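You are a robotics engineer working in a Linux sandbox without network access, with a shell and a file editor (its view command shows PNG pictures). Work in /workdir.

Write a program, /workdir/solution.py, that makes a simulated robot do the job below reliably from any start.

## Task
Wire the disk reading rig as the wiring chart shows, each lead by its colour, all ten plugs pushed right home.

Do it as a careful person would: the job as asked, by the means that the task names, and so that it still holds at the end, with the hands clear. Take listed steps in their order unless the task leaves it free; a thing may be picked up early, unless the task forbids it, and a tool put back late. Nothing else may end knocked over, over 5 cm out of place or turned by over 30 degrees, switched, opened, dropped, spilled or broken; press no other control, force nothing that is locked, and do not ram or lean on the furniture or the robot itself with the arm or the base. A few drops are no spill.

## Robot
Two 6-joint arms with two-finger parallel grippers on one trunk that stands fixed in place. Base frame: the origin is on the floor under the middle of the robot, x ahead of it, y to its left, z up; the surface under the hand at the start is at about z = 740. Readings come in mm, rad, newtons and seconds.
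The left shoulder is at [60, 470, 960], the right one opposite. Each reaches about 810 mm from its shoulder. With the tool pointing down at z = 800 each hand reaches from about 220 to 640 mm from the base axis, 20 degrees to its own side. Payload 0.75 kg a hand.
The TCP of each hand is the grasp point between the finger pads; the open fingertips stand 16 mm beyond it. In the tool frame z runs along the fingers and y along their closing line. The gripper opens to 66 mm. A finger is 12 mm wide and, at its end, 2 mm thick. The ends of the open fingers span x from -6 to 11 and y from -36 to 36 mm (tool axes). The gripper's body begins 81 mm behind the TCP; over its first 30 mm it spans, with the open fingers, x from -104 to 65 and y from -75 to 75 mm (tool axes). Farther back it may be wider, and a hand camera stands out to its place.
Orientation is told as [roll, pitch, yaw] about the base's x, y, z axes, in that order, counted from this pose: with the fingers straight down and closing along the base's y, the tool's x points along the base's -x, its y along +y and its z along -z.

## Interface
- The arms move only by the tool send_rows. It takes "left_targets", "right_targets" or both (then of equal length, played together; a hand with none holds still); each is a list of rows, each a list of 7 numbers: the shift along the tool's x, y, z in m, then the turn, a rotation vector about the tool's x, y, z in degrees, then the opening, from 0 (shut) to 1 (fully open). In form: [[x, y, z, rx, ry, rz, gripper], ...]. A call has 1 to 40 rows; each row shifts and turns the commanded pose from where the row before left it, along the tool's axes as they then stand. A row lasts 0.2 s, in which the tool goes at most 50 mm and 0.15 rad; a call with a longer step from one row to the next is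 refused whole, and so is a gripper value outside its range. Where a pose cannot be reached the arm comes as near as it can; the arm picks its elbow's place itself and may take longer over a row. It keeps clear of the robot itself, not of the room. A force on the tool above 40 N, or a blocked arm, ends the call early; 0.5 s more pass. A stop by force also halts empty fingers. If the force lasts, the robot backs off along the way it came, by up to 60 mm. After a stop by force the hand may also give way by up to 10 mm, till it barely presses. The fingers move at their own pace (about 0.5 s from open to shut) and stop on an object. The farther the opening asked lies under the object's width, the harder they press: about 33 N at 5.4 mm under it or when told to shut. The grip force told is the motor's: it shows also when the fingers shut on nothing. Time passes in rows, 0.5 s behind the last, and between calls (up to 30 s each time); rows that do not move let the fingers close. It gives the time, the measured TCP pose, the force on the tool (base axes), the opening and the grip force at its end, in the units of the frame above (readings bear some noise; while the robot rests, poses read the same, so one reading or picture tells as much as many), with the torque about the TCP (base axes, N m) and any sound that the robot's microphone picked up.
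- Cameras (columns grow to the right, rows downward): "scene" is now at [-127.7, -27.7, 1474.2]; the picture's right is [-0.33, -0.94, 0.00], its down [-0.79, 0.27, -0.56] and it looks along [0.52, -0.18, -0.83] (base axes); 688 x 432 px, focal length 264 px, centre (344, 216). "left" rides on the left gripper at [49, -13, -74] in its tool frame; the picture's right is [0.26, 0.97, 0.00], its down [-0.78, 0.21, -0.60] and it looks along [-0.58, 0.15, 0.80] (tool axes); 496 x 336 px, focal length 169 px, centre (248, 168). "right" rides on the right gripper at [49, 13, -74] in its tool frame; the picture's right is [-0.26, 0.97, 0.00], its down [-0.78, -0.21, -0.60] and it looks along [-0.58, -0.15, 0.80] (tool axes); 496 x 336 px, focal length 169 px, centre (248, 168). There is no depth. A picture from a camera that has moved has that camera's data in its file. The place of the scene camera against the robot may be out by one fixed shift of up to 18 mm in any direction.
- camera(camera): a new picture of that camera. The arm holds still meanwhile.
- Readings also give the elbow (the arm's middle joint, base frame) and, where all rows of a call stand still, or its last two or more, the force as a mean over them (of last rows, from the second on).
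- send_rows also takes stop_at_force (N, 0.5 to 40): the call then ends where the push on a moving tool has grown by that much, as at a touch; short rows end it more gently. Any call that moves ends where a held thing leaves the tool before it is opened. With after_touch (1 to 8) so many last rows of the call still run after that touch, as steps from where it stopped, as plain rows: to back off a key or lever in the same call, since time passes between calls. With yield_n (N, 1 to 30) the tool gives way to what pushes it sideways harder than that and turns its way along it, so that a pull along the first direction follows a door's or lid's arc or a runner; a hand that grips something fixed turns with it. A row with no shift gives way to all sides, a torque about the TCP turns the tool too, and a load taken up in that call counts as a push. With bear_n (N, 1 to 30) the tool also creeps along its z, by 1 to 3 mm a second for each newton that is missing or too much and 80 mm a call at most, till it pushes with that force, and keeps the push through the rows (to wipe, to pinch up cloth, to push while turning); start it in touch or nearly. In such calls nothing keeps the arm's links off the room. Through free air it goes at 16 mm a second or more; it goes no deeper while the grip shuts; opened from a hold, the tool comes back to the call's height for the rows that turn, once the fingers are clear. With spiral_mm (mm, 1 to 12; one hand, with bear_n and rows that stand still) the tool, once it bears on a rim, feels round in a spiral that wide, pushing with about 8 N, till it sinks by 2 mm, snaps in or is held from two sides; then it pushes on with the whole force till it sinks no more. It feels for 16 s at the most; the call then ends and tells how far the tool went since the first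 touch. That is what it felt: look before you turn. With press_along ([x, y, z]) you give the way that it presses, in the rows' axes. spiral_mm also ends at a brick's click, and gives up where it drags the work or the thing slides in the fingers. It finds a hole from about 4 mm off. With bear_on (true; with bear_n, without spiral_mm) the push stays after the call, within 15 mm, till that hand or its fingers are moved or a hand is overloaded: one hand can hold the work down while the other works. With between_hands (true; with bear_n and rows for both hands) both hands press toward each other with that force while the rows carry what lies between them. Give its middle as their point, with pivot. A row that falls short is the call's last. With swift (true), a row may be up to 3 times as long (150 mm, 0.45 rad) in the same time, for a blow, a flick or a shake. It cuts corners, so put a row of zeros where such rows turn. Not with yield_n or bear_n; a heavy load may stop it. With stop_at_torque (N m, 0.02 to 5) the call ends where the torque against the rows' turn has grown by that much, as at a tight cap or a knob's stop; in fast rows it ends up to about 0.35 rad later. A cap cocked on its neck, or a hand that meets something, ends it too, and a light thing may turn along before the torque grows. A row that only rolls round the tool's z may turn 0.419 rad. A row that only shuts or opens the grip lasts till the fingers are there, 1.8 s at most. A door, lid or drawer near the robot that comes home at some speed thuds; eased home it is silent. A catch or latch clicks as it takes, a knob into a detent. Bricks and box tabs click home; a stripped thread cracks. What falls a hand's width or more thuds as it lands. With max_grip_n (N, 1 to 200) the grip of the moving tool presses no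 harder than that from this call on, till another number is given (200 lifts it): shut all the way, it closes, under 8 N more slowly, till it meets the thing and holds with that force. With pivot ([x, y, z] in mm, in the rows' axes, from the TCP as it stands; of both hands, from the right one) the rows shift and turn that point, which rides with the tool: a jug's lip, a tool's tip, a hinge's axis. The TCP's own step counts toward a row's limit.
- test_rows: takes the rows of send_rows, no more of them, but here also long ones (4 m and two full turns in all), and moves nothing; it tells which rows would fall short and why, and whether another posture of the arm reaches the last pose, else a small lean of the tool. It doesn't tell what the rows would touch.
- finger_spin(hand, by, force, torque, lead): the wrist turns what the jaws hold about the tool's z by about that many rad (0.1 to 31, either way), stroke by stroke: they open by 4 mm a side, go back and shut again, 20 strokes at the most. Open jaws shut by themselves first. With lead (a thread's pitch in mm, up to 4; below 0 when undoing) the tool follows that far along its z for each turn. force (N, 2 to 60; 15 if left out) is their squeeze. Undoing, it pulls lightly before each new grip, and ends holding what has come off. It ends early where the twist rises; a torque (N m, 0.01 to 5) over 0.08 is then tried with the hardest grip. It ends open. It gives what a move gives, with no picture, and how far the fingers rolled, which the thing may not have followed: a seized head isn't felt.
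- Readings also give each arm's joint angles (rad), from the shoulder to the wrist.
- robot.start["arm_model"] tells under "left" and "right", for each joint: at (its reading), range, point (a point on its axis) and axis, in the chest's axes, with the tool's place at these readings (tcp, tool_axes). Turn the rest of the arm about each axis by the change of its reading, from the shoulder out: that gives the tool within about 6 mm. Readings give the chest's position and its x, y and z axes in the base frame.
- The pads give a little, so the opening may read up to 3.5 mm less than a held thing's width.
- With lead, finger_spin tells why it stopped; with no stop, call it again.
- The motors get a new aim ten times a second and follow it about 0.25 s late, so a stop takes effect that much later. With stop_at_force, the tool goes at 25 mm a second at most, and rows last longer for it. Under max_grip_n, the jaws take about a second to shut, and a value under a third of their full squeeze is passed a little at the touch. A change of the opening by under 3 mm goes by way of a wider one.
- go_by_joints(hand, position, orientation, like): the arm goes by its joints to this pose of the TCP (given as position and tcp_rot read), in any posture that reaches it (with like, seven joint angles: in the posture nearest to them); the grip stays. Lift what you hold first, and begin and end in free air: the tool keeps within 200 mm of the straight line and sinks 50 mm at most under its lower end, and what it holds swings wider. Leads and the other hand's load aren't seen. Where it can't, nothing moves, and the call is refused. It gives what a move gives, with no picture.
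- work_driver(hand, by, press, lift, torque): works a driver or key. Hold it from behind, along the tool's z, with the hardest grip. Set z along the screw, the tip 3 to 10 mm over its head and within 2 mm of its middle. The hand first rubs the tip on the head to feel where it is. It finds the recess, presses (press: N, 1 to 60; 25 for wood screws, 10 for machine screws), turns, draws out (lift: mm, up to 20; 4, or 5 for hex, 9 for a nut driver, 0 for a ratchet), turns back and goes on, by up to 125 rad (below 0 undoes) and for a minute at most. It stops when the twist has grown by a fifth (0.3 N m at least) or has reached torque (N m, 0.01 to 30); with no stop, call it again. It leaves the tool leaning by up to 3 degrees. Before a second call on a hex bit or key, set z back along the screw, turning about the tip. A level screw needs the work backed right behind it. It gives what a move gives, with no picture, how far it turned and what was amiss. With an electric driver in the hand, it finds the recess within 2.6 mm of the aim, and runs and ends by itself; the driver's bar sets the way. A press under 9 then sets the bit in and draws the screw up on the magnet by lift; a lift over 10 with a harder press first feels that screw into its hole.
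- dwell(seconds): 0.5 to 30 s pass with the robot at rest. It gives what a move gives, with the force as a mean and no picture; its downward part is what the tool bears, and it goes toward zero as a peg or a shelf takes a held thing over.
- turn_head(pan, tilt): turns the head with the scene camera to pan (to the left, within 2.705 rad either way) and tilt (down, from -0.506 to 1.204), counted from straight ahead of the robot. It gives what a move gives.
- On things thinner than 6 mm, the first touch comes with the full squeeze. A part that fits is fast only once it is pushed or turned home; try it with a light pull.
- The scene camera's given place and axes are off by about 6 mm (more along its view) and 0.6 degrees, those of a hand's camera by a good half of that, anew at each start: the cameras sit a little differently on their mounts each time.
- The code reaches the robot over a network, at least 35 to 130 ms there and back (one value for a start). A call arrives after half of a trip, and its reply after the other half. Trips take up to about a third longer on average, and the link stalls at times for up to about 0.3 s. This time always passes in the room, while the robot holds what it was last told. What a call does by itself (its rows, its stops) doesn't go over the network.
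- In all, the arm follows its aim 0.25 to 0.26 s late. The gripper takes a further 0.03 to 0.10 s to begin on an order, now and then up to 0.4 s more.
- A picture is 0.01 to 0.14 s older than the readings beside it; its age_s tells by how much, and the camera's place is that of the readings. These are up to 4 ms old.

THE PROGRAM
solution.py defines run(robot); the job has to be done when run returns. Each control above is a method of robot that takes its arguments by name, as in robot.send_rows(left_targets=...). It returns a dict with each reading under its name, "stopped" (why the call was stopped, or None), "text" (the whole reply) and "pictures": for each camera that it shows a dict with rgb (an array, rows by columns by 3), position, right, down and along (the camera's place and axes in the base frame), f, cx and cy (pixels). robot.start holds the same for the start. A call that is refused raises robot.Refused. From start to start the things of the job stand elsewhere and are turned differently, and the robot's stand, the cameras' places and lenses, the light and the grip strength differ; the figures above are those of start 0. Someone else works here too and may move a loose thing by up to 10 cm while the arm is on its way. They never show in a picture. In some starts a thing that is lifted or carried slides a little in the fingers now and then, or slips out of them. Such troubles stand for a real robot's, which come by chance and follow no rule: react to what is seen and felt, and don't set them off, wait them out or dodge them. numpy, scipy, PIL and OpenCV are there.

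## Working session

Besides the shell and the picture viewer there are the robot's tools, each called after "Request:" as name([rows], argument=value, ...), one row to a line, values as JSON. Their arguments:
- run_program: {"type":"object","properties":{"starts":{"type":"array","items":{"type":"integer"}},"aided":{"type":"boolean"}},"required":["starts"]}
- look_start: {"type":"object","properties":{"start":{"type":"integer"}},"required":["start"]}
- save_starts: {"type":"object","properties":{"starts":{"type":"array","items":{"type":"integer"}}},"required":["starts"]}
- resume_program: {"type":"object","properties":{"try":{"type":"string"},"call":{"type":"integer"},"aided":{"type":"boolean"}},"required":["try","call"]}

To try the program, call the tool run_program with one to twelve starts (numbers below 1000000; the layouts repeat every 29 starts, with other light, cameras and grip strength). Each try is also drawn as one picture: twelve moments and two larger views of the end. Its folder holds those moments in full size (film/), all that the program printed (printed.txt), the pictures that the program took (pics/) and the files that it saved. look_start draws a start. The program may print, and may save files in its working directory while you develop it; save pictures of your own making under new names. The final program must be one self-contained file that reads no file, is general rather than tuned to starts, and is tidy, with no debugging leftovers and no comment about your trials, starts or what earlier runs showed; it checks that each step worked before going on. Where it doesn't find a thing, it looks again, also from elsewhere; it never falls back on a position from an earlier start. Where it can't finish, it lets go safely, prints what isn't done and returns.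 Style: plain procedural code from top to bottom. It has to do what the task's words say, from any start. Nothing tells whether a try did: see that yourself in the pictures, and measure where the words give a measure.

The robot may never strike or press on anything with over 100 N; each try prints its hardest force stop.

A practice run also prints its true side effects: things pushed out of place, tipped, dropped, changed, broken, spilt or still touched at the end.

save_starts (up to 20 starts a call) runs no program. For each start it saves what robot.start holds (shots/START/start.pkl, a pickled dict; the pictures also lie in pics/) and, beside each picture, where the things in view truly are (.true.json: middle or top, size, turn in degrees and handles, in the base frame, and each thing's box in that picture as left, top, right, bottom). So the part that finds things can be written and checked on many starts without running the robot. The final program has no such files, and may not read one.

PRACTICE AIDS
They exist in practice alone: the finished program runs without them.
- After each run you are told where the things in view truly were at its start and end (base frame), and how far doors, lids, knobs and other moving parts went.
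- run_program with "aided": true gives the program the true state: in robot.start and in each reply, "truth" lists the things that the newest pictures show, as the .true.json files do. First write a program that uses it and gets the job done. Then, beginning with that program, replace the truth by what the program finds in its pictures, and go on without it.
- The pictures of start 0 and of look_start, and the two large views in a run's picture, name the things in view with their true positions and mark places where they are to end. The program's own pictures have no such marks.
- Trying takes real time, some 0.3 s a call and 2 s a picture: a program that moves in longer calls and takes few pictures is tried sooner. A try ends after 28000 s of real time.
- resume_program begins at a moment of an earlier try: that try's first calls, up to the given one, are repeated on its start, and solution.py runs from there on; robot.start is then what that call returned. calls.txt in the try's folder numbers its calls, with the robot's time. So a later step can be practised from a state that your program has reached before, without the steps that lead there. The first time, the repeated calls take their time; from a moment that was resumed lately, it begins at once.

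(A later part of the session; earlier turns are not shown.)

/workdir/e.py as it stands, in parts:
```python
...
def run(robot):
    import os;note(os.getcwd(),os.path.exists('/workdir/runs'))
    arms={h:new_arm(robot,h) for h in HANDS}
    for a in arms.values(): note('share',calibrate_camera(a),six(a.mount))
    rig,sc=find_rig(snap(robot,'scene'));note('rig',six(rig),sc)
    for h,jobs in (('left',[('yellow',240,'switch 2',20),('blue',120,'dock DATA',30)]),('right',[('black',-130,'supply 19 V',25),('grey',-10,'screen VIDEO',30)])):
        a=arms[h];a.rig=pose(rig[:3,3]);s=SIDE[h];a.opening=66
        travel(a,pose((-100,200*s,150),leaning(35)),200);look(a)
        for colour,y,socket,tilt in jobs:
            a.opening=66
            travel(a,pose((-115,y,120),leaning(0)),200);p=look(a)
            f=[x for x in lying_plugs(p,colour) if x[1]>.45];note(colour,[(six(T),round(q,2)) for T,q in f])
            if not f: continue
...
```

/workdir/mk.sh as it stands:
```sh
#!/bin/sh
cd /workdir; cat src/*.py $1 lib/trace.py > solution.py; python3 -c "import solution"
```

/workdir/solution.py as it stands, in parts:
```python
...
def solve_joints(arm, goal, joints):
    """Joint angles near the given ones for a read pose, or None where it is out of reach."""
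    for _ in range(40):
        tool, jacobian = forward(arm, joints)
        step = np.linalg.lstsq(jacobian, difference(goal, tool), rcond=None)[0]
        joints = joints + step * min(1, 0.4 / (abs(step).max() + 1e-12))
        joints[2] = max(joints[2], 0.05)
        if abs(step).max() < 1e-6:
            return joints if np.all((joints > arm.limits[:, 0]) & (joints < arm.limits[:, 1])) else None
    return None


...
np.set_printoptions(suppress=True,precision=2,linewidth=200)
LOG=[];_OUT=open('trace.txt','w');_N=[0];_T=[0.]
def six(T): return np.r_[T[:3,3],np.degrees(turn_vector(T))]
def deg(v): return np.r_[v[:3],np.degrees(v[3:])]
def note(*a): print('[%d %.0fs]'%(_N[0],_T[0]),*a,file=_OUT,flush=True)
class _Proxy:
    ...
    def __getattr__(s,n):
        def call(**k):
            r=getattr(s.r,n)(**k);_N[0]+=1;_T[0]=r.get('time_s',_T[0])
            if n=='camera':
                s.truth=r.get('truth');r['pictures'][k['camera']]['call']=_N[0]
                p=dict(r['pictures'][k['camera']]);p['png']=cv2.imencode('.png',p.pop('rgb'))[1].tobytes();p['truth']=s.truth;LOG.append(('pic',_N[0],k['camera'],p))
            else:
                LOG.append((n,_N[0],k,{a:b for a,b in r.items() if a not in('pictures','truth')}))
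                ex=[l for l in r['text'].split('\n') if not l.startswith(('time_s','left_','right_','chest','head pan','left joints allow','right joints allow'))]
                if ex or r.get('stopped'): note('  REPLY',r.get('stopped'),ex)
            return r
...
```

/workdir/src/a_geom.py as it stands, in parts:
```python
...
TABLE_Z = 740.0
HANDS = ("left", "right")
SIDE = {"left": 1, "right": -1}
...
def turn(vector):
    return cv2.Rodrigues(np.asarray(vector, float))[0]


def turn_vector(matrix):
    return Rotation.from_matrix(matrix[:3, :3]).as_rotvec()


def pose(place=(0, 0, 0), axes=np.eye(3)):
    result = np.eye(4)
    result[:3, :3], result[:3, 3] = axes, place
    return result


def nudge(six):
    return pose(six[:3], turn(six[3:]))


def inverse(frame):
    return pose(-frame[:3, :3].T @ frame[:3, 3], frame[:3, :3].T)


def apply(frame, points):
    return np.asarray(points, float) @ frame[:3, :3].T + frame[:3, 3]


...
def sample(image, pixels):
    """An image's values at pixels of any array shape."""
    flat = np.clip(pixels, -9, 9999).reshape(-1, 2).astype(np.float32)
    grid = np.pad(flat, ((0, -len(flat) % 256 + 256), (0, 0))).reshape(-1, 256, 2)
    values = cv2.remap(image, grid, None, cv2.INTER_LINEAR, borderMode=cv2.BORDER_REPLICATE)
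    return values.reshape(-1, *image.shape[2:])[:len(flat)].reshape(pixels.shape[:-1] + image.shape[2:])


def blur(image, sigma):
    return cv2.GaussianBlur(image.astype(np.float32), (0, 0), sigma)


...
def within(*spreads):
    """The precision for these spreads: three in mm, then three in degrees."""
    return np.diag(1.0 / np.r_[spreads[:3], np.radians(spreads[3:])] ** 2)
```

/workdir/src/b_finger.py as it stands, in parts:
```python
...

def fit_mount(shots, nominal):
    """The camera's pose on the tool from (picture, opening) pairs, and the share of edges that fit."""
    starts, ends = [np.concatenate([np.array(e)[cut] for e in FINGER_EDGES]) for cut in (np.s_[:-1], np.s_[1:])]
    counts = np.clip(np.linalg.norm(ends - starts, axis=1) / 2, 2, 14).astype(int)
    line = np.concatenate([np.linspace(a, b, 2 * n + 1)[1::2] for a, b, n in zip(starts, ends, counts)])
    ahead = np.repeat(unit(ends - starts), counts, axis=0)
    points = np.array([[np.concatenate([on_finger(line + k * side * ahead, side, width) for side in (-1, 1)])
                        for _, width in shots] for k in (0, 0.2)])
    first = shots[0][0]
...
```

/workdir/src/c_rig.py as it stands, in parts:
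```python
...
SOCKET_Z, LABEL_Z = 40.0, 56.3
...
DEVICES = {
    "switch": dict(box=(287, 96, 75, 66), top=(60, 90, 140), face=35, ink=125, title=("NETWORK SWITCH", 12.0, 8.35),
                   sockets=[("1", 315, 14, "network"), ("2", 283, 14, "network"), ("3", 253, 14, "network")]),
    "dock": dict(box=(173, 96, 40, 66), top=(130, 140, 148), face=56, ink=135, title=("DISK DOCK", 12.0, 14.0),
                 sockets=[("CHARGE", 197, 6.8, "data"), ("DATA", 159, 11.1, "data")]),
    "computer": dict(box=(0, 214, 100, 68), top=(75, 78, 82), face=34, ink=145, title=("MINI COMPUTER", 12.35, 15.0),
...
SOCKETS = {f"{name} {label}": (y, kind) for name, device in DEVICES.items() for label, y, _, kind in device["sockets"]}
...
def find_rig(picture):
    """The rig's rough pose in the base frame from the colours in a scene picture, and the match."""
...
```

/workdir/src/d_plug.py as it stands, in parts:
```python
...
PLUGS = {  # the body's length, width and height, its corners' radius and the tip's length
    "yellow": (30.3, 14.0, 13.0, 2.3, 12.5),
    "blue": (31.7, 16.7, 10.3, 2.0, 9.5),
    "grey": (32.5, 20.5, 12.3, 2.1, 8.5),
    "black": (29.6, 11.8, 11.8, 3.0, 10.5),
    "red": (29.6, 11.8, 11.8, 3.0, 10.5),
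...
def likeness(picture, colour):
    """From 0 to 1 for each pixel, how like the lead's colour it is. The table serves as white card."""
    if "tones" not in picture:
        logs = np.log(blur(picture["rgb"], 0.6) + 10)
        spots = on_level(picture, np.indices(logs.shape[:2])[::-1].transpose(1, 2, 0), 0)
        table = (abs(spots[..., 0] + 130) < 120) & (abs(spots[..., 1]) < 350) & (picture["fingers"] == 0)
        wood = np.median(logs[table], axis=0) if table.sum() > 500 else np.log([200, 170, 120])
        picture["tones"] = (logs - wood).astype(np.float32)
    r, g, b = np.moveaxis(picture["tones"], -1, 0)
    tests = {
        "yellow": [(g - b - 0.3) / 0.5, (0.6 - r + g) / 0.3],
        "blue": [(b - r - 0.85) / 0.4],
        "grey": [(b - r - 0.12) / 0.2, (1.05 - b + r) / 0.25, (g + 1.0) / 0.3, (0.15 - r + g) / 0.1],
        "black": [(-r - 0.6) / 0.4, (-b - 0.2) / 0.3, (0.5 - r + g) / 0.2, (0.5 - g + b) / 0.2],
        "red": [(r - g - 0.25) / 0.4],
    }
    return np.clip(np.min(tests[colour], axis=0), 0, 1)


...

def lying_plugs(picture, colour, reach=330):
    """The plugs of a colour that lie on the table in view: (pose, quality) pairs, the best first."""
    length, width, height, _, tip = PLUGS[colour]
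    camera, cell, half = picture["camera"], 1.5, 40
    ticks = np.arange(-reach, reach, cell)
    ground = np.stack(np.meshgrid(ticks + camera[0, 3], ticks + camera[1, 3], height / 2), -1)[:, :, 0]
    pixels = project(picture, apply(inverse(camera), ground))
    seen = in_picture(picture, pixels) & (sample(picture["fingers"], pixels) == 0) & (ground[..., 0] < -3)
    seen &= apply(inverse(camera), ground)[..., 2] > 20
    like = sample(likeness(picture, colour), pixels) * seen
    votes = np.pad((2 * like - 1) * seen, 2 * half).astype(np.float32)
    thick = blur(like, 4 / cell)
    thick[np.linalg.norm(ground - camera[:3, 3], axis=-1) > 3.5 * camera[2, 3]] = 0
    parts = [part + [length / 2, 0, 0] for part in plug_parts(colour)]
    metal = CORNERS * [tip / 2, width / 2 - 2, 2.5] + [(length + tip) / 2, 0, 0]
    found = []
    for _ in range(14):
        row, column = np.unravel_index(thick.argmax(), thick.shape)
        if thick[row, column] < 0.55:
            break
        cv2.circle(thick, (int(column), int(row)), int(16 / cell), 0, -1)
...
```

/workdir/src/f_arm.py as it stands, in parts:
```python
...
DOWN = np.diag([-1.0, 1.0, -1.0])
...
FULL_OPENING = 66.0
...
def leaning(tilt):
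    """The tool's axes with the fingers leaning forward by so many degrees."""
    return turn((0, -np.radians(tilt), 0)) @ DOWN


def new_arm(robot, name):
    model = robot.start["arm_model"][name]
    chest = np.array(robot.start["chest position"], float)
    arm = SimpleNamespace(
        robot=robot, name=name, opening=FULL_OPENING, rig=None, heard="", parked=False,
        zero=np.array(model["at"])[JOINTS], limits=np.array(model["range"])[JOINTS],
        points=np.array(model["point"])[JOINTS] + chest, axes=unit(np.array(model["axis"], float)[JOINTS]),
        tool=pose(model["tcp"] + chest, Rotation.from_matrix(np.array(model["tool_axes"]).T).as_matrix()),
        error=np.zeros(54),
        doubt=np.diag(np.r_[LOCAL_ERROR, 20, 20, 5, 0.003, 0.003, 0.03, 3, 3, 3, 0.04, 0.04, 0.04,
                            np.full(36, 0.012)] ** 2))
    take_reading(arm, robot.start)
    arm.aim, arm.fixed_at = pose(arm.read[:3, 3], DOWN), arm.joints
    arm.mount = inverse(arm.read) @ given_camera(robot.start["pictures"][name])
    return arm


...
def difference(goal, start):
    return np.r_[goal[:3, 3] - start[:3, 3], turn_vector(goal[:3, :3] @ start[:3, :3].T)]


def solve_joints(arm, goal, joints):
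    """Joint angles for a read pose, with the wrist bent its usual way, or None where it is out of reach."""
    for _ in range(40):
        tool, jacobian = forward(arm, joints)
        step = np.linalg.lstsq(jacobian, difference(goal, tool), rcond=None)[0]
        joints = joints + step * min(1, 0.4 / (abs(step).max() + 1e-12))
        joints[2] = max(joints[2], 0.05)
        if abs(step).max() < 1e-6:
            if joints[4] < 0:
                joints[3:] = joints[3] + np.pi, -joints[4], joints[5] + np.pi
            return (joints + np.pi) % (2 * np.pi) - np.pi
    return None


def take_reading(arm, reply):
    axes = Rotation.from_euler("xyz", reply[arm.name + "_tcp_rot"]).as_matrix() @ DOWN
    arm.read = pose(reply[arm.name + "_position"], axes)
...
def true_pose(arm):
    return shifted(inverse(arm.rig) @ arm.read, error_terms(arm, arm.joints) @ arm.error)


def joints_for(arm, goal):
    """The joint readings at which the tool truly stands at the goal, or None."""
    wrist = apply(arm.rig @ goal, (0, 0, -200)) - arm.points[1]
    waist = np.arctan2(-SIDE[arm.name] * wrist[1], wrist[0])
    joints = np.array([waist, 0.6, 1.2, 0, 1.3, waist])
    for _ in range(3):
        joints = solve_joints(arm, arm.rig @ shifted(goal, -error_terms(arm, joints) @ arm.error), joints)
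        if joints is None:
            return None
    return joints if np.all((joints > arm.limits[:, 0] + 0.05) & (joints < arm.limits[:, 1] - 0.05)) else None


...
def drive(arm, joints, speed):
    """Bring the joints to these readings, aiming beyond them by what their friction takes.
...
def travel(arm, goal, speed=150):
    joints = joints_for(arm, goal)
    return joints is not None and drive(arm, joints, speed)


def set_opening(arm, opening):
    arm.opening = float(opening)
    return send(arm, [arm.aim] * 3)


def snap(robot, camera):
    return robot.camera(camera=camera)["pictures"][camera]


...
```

```bash
cd /workdir; python3 - <<'E'
s=open('src/f_arm.py').read()
s=s.replace('''            if joints[4] < 0:
                joints[3:] = joints[3] + np.pi, -joints[4], joints[5] + np.pi
            return (joints + np.pi) % (2 * np.pi) - np.pi
''','''            return joints
''').replace('"""Joint angles for a read pose, with the wrist bent its usual way, or None where it is out of reach."""','"""Joint angles near the given ones for a read pose, or None where it is out of reach."""')
s=s.replace('''            return None
    return joints if np.all''','''            return None
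        if joints[4] < 0:
            joints[3:] = joints[3] + np.pi, -joints[4], joints[5] + np.pi
        joints = (joints + np.pi) % (2 * np.pi) - np.pi
    return joints if np.all''').replace('"""The joint readings at which the tool truly stands at the goal, or None."""','"""The joint readings at which the tool truly stands at the goal, the wrist bent its usual way, or None."""')
open('src/f_arm.py','w').write(s)
E
cat > src/g_setup.py <<'E'
# ---------------------------------------------------------------- getting ready

def park(arm, tilt=60):
    """Take the hand up and out to its own side."""
    goal = pose((400, 330 * SIDE[arm.name], TABLE_Z + 310), leaning(tilt))
    joints = solve_joints(arm, goal, np.array([0.7, -0.3, 2.2, -1.0, 0.7, 1.4]))
    arm.parked = drive(arm, joints, 220) or drive(arm, joints, 120)


def calibrate_camera(arm):
    """Find how the hand's camera truly sits on the tool from the fingers in its pictures."""
    fits = []
    for tilt in (60, 75, 35):
        shots = []
        arm.opening = 50
        park(arm, tilt)
        for opening in (50, 12):
            set_opening(arm, opening)
            shots.append((snap(arm.robot, arm.name), arm.width))
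        fits.append(fit_mount(shots, arm.mount))
        if fits[-1][1] > 0.65:
            break
    arm.mount, share = max(fits, key=lambda fit: fit[1])
    return share > 0.4


def locate_rig(robot, arms):
    """Find the row of devices with the scene camera, turning the head where it isn't seen."""
    for pan, tilt in ((0.0, 0.9), (0.4, 0.75), (-0.4, 0.75)):
        robot.turn_head(pan=pan, tilt=tilt)
        rig, match = find_rig(snap(robot, "scene"))
        if match > 0.55:
            for arm in arms:
                arm.rig = rig
            return True
    return False


def call_in(arms, arm):
    """Make this the arm at work: the other one parks, and this one gets its bearings on the rig."""
    for other in arms:
        if other is not arm:
            withdraw(other)
    if not arm.parked:
        return True
    arm.parked, arm.opening = False, FULL_OPENING
    for x, y, z, tilt in ((-110, 190, 150, 30), (-90, 110, 120, 25), (-130, 250, 120, 15)):
        if travel(arm, pose((x, y * SIDE[arm.name], z), leaning(tilt)), 220) and look(arm)["located"]:
            return True
    park(arm)
    return False


def rise(arm, height):
    """Take the hand straight up to that height, and a little back where it stands close to the faces."""
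    tool = true_pose(arm)
    if tool[2, 3] < height - 5:
        travel(arm, pose((np.clip(-50 - tool[0, 3], -25, 0), 0, height - tool[2, 3])) @ tool, 100)


def withdraw(arm):
    if not arm.parked:
        rise(arm, 160)
        park(arm)


E
cat > src/h_job.py <<'E'
# ---------------------------------------------------------------- choosing a hand and a hold

WIRING = {  # as the chart shows it; from right to left, so that no finished lead hangs over waiting plugs
    "red": ("screen 12 V", "supply 12 V"),
    "black": ("computer 19 V", "supply 19 V"),
    "grey": ("computer VIDEO", "screen VIDEO"),
    "blue": ("dock DATA", "computer FAST"),
    "yellow": ("switch 2", "computer NET"),
}
TILTS = (10, 15, 20, 25, 30, 35, 40, 44, 48)
CARRY_Z = 62.0
# Boxes as their lowest and highest corners: the devices, the disk in its dock, the monitor and the table.
OBSTACLES = np.array([[(0, y - w / 2, 0), (d, y + w / 2, h)] for y, w, d, h in (v["box"] for v in DEVICES.values())]
                     + [[(40, 125, 0), (80, 221, 130)], [(45, -236, 0), (60, -118, 159)],
                        [(-900, -900, -900), (900, 900, 0)]])
# The hand in the tool's frame: the bracket, the rail, the camera and the fingers' knuckles.
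HAND_BOXES = [[(-108, -24, -125), (-50, 24, -81)], [(-40, -75, -111), (30, 75, -81)],
              [(42, -26, -95), (66, 26, -70)], [(-28, -44, -60), (20, 44, -40)]]
HAND_POINTS = np.concatenate([np.stack(np.meshgrid(*np.linspace(low, high, 7).T), -1).reshape(-1, 3)
                              for low, high in HAND_BOXES])


def home(socket, out=0.0):
    """The pose of a plug in that socket, or so many mm in front of there."""
    return pose((-out, SOCKETS[socket][0], SOCKET_Z))


def hold_of(colour, tilt, back=13.0):
    """The tool's pose in a plug's frame: the fingertips on its sides, just clear of the table."""
    height = 2 + 5.2 * np.sin(np.radians(tilt)) - PLUGS[colour][2] / 2
    return pose((-back, 0, height), leaning(tilt)) @ pose((0, 0, -16))


def clearance(tool):
    points = apply(tool, HAND_POINTS)[:, None]
    return np.linalg.norm(points - np.clip(points, OBSTACLES[:, 0], OBSTACLES[:, 1]), axis=-1).min()


def strain(arm, *tools):
    """How near these poses bring the arm to its full reach, a straight wrist or an obstacle."""
    worst = 0.0
    for tool in tools:
        room = clearance(tool)
        joints = joints_for(arm, tool) if room > 5 else None
        if joints is None or joints[2] < 0.25 or joints[4] < 0.12:
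            return np.inf
        parts = [(0.7 - joints[2]) / 0.2, (0.45 - joints[4]) / 0.15, (abs(joints[3]) - 1.4) / 0.5, (16 - room) / 5]
        worst = max(worst, np.sum(np.maximum(parts, 0) ** 2))
    return worst


def strain_on_table(arm, plug, hold):
    return strain(arm, plug @ hold, pose((0, 0, CARRY_Z - plug[2, 3])) @ plug @ hold)


def strain_at_socket(arm, socket, hold):
    """The soft arm has to aim well beyond the socket to push a plug home."""
    if joints_for(arm, home(socket, -14) @ hold) is None:
        return np.inf
    return strain(arm, home(socket) @ hold, home(socket, 35) @ hold)


def choose_grip(arms, colour, pairs):
    """The best (arm, plug, socket, tilt) for any of the (plug, socket) pairs, or None."""
    options = []
    for arm in arms:
        for plug, socket in pairs:
            for tilt in TILTS:
                hold = hold_of(colour, tilt)
                cost = strain_at_socket(arm, socket, hold) + ((tilt - 22) / 15) ** 2 + 0.5 * arm.parked
                if cost < np.inf:
                    cost += strain_on_table(arm, plug, hold) + np.linalg.norm((home(socket) - plug)[:3, 3]) / 100
                    options.append((cost, (arm, plug, socket, tilt)))
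    cost, choice = min(options, key=lambda option: option[0], default=(np.inf, None))
    return choice if cost < np.inf else None


# ---------------------------------------------------------------- finding and taking a plug

def view_from(arm, x, y):
    """A picture of the table around (x, y) from above, from as near as this arm gets."""
    arm.opening = FULL_OPENING
    rise(arm, 90)
    for aside in range(0, 400, 40):
        for tilt in (8, 20, 0):
            tool = pose((min(x - 45, -110), y + aside * SIDE[arm.name], 135), leaning(tilt))
            if strain(arm, tool) < 2:
                travel(arm, tool, 220)
                return look(arm)
    return look(arm)


def survey(arms, colour, count, hint):
    """Look for that many loose plugs of a lead: first at the hint (x, y), then all along the table."""
    found, picture = [], None
    places = [hint] + sorted([(x, y) for x in (-80, -230) for y in range(-360, 361, 120)],
                             key=lambda place: np.hypot(*np.subtract(place, hint)))
    visited = []
    while places and len(found) < count and len(visited) < (4 if found else 18):
        x, y = places.pop(0)
        if any(np.hypot(x - a, y - b) < 30 for a, b in visited):
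            continue
        visited.append((x, y))
        side = apply(arms[0].rig, (x, y, 0))[1]
        arm = max(arms, key=lambda a: side * SIDE[a.name] - 160 * a.parked)
        if not call_in(arms, arm):
            continue
        picture = view_from(arm, x, y)
        for plug, quality in lying_plugs(picture, colour)[:3][::-1]:
            if all(np.linalg.norm((plug - other)[:3, 3]) > 11 for other, _ in found):
                if quality > 0.47:
                    found.append((plug, quality))
                elif quality > 0.22:
                    places.insert(0, plug[:2, 3])
    return [plug for plug, _ in sorted(found, key=lambda pair: -pair[1])[:count]], picture


def settle(arm, goal, slack, tries=4):
    """Bring the fingertips to where the goal pose has them, within the slack (mm along the rig's axes)."""
    for _ in range(tries):
        if np.all(abs(apply(goal, (0, 0, 16)) - apply(true_pose(arm), (0, 0, 16))) < slack):
            return True
        travel(arm, goal, 50)
    return np.all(abs(apply(goal, (0, 0, 16)) - apply(true_pose(arm), (0, 0, 16))) < 2 * np.array(slack))


def holds(arm, colour):
    return -2.5 < arm.width - PLUGS[colour][1] < 0.8


def let_go(arm, colour):
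    set_opening(arm, max(arm.width, PLUGS[colour][1]) + 14)
    rise(arm, true_pose(arm)[2, 3] + 45)


def grip(arm, colour, plug, hold, margin):
    """Come down over a plug, looking on the way, and shut the fingers. Gives its pose in the tool's frame."""
    arm.opening = PLUGS[colour][1] + 22
    if not travel(arm, pose((0, 0, 75 - plug[2, 3])) @ plug @ hold, 200):
        return None
    for above in (24, 2):
        if not travel(arm, pose((0, 0, above)) @ plug @ hold, 80):
            return None
        plug, in_view, fitting = fit_plug(look(arm), colour, plug, within(4, 4, 0.3, 1, 1, 8), (7, 4, 2.5, 2))
        if in_view * fitting < 0.4:
            return None
        arm.opening = PLUGS[colour][1] + 2 * margin
    if not settle(arm, plug @ hold, (2.5, 2.5, 1.0)):
        return None
    lying = inverse(true_pose(arm)) @ plug
    set_opening(arm, 0)
    if not holds(arm, colour):
        return None
    pitch = turn_vector(hold[:3, :3] @ lying[:3, :3])[1]
    return pose(lying[:3, 3] * [1, 0, 1], hold[:3, :3].T @ turn((0, pitch, 0)))


def check_hold(arm, colour, held):
    """Look at the plug in the fingers. Gives its pose in the tool's frame, or None if it is gone or awry."""
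    picture = look(arm)
    fits = []
    for slide, pitch in ((0, 0), (0, 0.2), (0, -0.2), (6, 0), (-6, 0)):
        guess = picture["tool"] @ nudge(np.array([0, 0, 12, 0, pitch, 0])) @ pose((0, 0, -12)) @ held
        plug, _, fitting = fit_plug(picture, colour, guess @ pose((slide, 0, 0)), within(2, 0.3, 1.5, 1, 5, 0.7))
        fits.append((fitting, inverse(picture["tool"]) @ plug))
        if fitting > 0.8:
            break
    fitting, seen = max(fits, key=lambda fit: fit[0] + 0.12 * (fit is fits[0]))
    return seen if holds(arm, colour) and fitting > 0.25 else None


# ---------------------------------------------------------------- plugging in

def push(arm, colour, held, socket, **options):
    """Press the held plug along its tip. Gives how far it then stands from home."""
    if send(arm, [arm.aim] * 2, press_along=held[:3, 0].tolist(), **options):
        arm.aim = pose(arm.rig[:3, 0] * 6) @ arm.read
    return (true_pose(arm) @ held - home(socket))[:3, 3]


def plug_in(arm, colour, held, socket):
    """Carry the held plug to its socket and push it in till it snaps home."""
    tip = PLUGS[colour][4]
    plug = true_pose(arm) @ held
    for place in (pose((0, 0, CARRY_Z - plug[2, 3])) @ plug, pose((0, 0, CARRY_Z - SOCKET_Z)) @ home(socket, tip + 26)):
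        if not travel(arm, place @ inverse(held), 100):
            return False
    for _ in range(3):
        for gap in (22, 10, 5, 1.5):
            if not travel(arm, home(socket, tip + gap) @ inverse(held), 50):
                return False
            if gap == 10:
                held = check_hold(arm, colour, held)
                if held is None or strain_at_socket(arm, socket, inverse(held)) == np.inf:
                    return False
        arm.heard = ""
        off = push(arm, colour, held, socket, bear_n=18, spiral_mm=4)
        if holds(arm, colour) and "snap" not in arm.heard and off[0] > 3 - tip:
            off = push(arm, colour, held, socket, bear_n=26, spiral_mm=2)
        if "snap" in arm.heard or not holds(arm, colour):
            return "snap" in arm.heard
    return False


def in_socket(picture, colour, socket):
    """The pose of the plug of this colour that the picture shows in the socket, or None."""
    plug, in_view, fitting = fit_plug(picture, colour, home(socket), within(3, 0.7, 0.7, 1.5, 2, 2))
    return plug if in_view * fitting > 0.25 else None


def wire_lead(arms, colour, done, hint):
    """Plug in what is loose of one lead. Gives the last picture of the table."""
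    picture = None
    for attempt in range(8):
        sockets = [socket for socket in WIRING[colour] if socket not in done]
        if not sockets:
            break
        plugs, picture = survey(arms, colour, len(sockets), hint)
        if not plugs:
            break
        plugs.sort(key=lambda p: -p[1, 3])
        pairs = list(zip(plugs, sockets)) if len(plugs) == 2 else [(plugs[0], socket) for socket in sockets]
        choice = choose_grip(arms, colour, pairs)
        if choice is None:
            break
        arm, plug, socket, tilt = choice
        hint = plug[:2, 3]
        if not call_in(arms, arm):
            continue
        held = grip(arm, colour, plug, hold_of(colour, tilt), 7)
        snapped = held is not None and plug_in(arm, colour, held, socket)
        let_go(arm, colour)
        if snapped and in_socket(look(arm), colour, socket) is not None:
            done.add(socket)
            hint = [other for other in plugs + [plug] if other is not plug or len(plugs) == 1][0][:2, 3]
    return picture


def run(robot):
    arms = [new_arm(robot, name) for name in HANDS]
    done, picture = set(), None
    if all([calibrate_camera(arm) for arm in arms]) and locate_rig(robot, arms):
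        for colour, sockets in WIRING.items():
            seen = [plug[:2, 3] for plug, _ in lying_plugs(picture, colour)[:2]] if picture else []
            hint = np.mean(seen or [(-110, SOCKETS[socket][0]) for socket in sockets], axis=0)
            picture = wire_lead(arms, colour, done, hint)
    for arm in arms:
        withdraw(arm)
    print("missing", [socket for sockets in WIRING.values() for socket in sockets if socket not in done])
E
cat > lib/trace.py <<'E'


# ---- development tracing (appended to experiments only)
import pickle as _pk, time as _time, re as _re
np.set_printoptions(suppress=True,precision=1,linewidth=250)
LOG=[];_OUT=open('trace.txt','w');_N=[0];_T=[0.];_D=[0]
def six(T): return np.r_[T[:3,3],np.degrees(turn_vector(T))]
def deg(v): return np.r_[v[:3],np.degrees(v[3:])]
def _s(x):
    if isinstance(x,np.ndarray): return _re.sub(' +',' ',str(six(x) if x.shape==(4,4) else x))
    if isinstance(x,SimpleNamespace): return x.name[0].upper()
    if isinstance(x,dict): return 'pic%s'%x.get('call')
    if isinstance(x,(list,tuple)): return '' if x and isinstance(x[-1],SimpleNamespace) else '('+', '.join(map(_s,x))+')'
    if isinstance(x,(float,np.floating)): return '%.2f'%x
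    return str(x)
def note(*a): print('[%d %.0fs]'%(_N[0],_T[0]),*map(_s,a),file=_OUT,flush=True)
class _Proxy:
    def __init__(s,r): s.r=r;s.start=r.start;s.Refused=r.Refused;s.truth=r.start.get('truth')
    def __getattr__(s,n):
        def call(**k):
            r=getattr(s.r,n)(**k);_N[0]+=1;_T[0]=r.get('time_s',_T[0])
            if n=='camera':
                s.truth=r.get('truth');r['pictures'][k['camera']]['call']=_N[0]
                p=dict(r['pictures'][k['camera']]);p['png']=cv2.imencode('.png',p.pop('rgb'))[1].tobytes();p['truth']=s.truth;LOG.append(('pic',_N[0],k['camera'],p))
            else:
                LOG.append((n,_N[0],k,{a:b for a,b in r.items() if a not in('pictures','truth')}))
                ex=[l.replace('; the commanded pose is now the measured one','').replace('it sank and bears again, or is held from two sides','sank') for l in r['text'].split('\n') if not l.startswith(('time_s','left_','right_','chest','head pan','left joints allow','right joints allow'))]
                if ex: note('  REPLY',' | '.join(ex))
            return r
        return call
_look=look
def look(arm,*a,**k):
    before=true_pose(arm);p=_look(arm,*a,**k)
    LOG.append(('look',_N[0],arm.name,dict(camera=p['camera'],located=p['located'],mount=arm.mount,width=arm.width,read=arm.read,joints=arm.joints,before=before,rig=arm.rig,aim=arm.aim)))
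    note('  look' if p['located'] else '  UNLOCATED',arm,true_pose(arm)@pose(axes=DOWN),'jump',deg(difference(true_pose(arm),before)))
    return p
_send=send
def send(arm,aims,**k):
    r=_send(arm,aims,**k);LOG.append(('send',_N[0],arm.name,dict(aim=arm.aim,read=arm.read,joints=arm.joints,aimed=solve_joints(arm,arm.aim,arm.joints),force=arm.force,width=arm.width,true=None if arm.rig is None else true_pose(arm))))
    if np.linalg.norm(arm.force)>14 and not k: note('  FORCE',arm,arm.force)
    return r
def _wrap(name,show):
    if name not in globals(): return
    f=globals()[name]
    def g(*a,**k):
        n=_N[0];pre=true_pose(a[0]) if isinstance(a[0],SimpleNamespace) and a[0].rig is not None else None
        r=f(*a,**k);t=show(r,pre,*a,**k)
        if t is not None: note(name,*t)
        clean=lambda x:x.name if isinstance(x,SimpleNamespace) else x.get('call') if isinstance(x,dict) else [clean(y) for y in x] if isinstance(x,(list,tuple)) else None if isinstance(x,_Proxy) else x
        LOG.append(('f:'+name,_N[0],n,(clean(a),clean(r))))
        return r
    globals()[name]=g
_wrap('fit_mount',lambda r,p,*a:r)
_wrap('find_rig',lambda r,p,*a:r)
_wrap('lying_plugs',lambda r,p,pic,c,*a:(pic,c,[(six(T)[[0,1,5]],q) for T,q in r]))
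_wrap('choose_grip',lambda r,p,arms,c,*a:(c,r))
_wrap('choose_move',lambda r,p,arms,c,*a:(c,r))
_wrap('finger_room',lambda r,p,*a:(r,))
_wrap('travel',lambda r,p,arm,goal,*a:None if r else ('FAILED',arm,goal@pose(axes=DOWN),joints_for(arm,goal)))
_wrap('settle',lambda r,p,arm,goal,*a:(r,apply(p,(0,0,16))-apply(goal,(0,0,16)),'->',apply(true_pose(arm),(0,0,16))-apply(goal,(0,0,16))))
_wrap('grip',lambda r,p,arm,c,plug,hold,*a:(c,'FAILED' if r is None else hold@r,'width',arm.width))
_wrap('check_hold',lambda r,p,arm,c,held:('FAILED' if r is None else inverse(held)@r,'fit',_F[0]))
_wrap('push',lambda r,p,arm,c,held,s,**k:(c,s,'from',inverse(home(s))@p@held@pose((PLUGS[c][4],0,0)),'to',r,arm.force,arm.width))
_wrap('plug_in',lambda r,p,arm,c,held,s,*a:(c,s,'OK' if r else 'FAILED'))
_wrap('in_socket',lambda r,p,pic,c,s:(c,s,'FAILED' if r is None else inverse(home(s))@r,_F[0]))
_wrap('set_down',lambda r,p,*a:(r,))
_F=[None];_fp=fit_plug
def fit_plug(*a,**k):
    r=_fp(*a,**k);_F[0]=r[1:];return r
_run=run
def run(robot):
    t=_time.time()
    try: _run(_Proxy(robot))
    finally:
        note('real',round(_time.time()-t),'cpu',round(_time.process_time()))
        _pk.dump((robot.start,LOG),open('log.pkl','wb'))
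E
python3 - <<'E'
s=open('/workdir/src/d_plug.py').read()
s=s.replace('''        "red": [(r - g - 0.25) / 0.4],
''','''        "red": [(r - g - 0.25) / 0.4],
        "wood": [(0.25 - abs(r - g)) / 0.1, (0.3 - abs(b - r)) / 0.15, (g + 1.1) / 0.3],
''')
s=s.replace('''    thick[np.linalg.norm''','''    thick[blur(sample(likeness(picture, "wood"), pixels) * seen, 10) < 0.2 * blur(seen, 10)] = 0
    thick[np.linalg.norm''')
open('/workdir/src/d_plug.py','w').write(s)
E
./mk.sh; python3 tp.py 006_start1 006_start2 006_start5 006_start8 006_start14 006_start16 | tail -42
```

```text
  FP 25 blue 0.39 [-10.09  -0.57] -175 205
006_start2 [19.36 -6.  ] 61 0.20 s per call
  FP 13 black 0.49 [ 57.8  526.16] -117 317
  FP 13 black 0.24 [ 73.89 553.52] 51 360
  FP 15 blue 0.36 [-8.51 -1.21] 177 282
  FP 15 grey 0.29 [-8.21 -2.18] 179 337
  FP 33 grey 0.20 [-8.91 -2.06] 0 235
  FP 35 blue 0.46 [-9.25  0.32] 180 248
  FP 35 grey 0.22 [-12.16  -0.53] -2 231
  FP 35 black 0.38 [-10.2   -1.17] 180 278
006_start5 [12.22 -2.17] 64 0.22 s per call
  FP 13 black 0.35 [ 48.38 538.89] -99 317
  FP 13 black 0.35 [ 83.02 616.55] 73 406
  FP 21 black 0.29 [  3.05 562.  ] -95 276
  FP 39 grey 0.21 [11.33  6.44] 1 189
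006_start8 [12.47 -9.23] 61 0.24 s per call
  FP 13 black 0.45 [ 67.66 492.68] -129 311
  FP 13 black 0.35 [101.36 567.92] 46 399
  FP 13 black 0.21 [ 80.09 520.56] 54 353
  FP 21 black 0.41 [ -2.24 492.19] -136 187
  FP 21 black 0.28 [ 30.87 554.01] 44 267
  FP 21 black 0.24 [  3.12 502.27] -136 197
  FP 21 black 0.24 [ 18.35 530.58] -136 225
  FP 21 black 0.22 [-12.82 604.59] -125 278
  FP 23 black 0.23 [ 77.36 489.93] -145 292
006_start14 [ 3.42 -1.06] 45 0.29 s per call
  FP 23 black 0.36 [ -5.47 487.3 ] -75 307
  FP 23 black 0.29 [ -0.42 499.21] -93 317
  FP 23 black 0.27 [ 32.09 570.28] 97 401
  FP 33 black 0.40 [ 29.17 486.57] -70 303
006_start16 [-0.54  7.67] 68 0.25 s per call
  FP 13 black 0.31 [ 23.75 549.67] -109 317
  FP 15 blue 0.37 [-9.81  1.67] 177 273
  FP 17 black 0.24 [ 30.13 529.86] -166 382
  FP 19 yellow 0.21 [-15.67  19.26] 147 344
  FP 21 grey 0.25 [-1.92 -3.62] -83 327
331 q pct [0.3  0.41 0.51 0.61 0.67]
yellow 60 50 q 0.64 mean [-0.8   0.54 -0.04] sd [0.66 0.84 1.02]
blue 54 49 q 0.57 mean [-0.24 -0.06  0.12] sd [0.56 0.84 0.94]
grey 84 75 q 0.59 mean [1.13 0.21 0.16] sd [1.89 1.39 1.61]
black 74 68 q 0.61 mean [ 0.08 -0.26  0.07] sd [0.47 0.73 0.72]
red 59 57 q 0.7 mean [ 0.07 -0.47  0.53] sd [0.46 0.78 0.56]
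```

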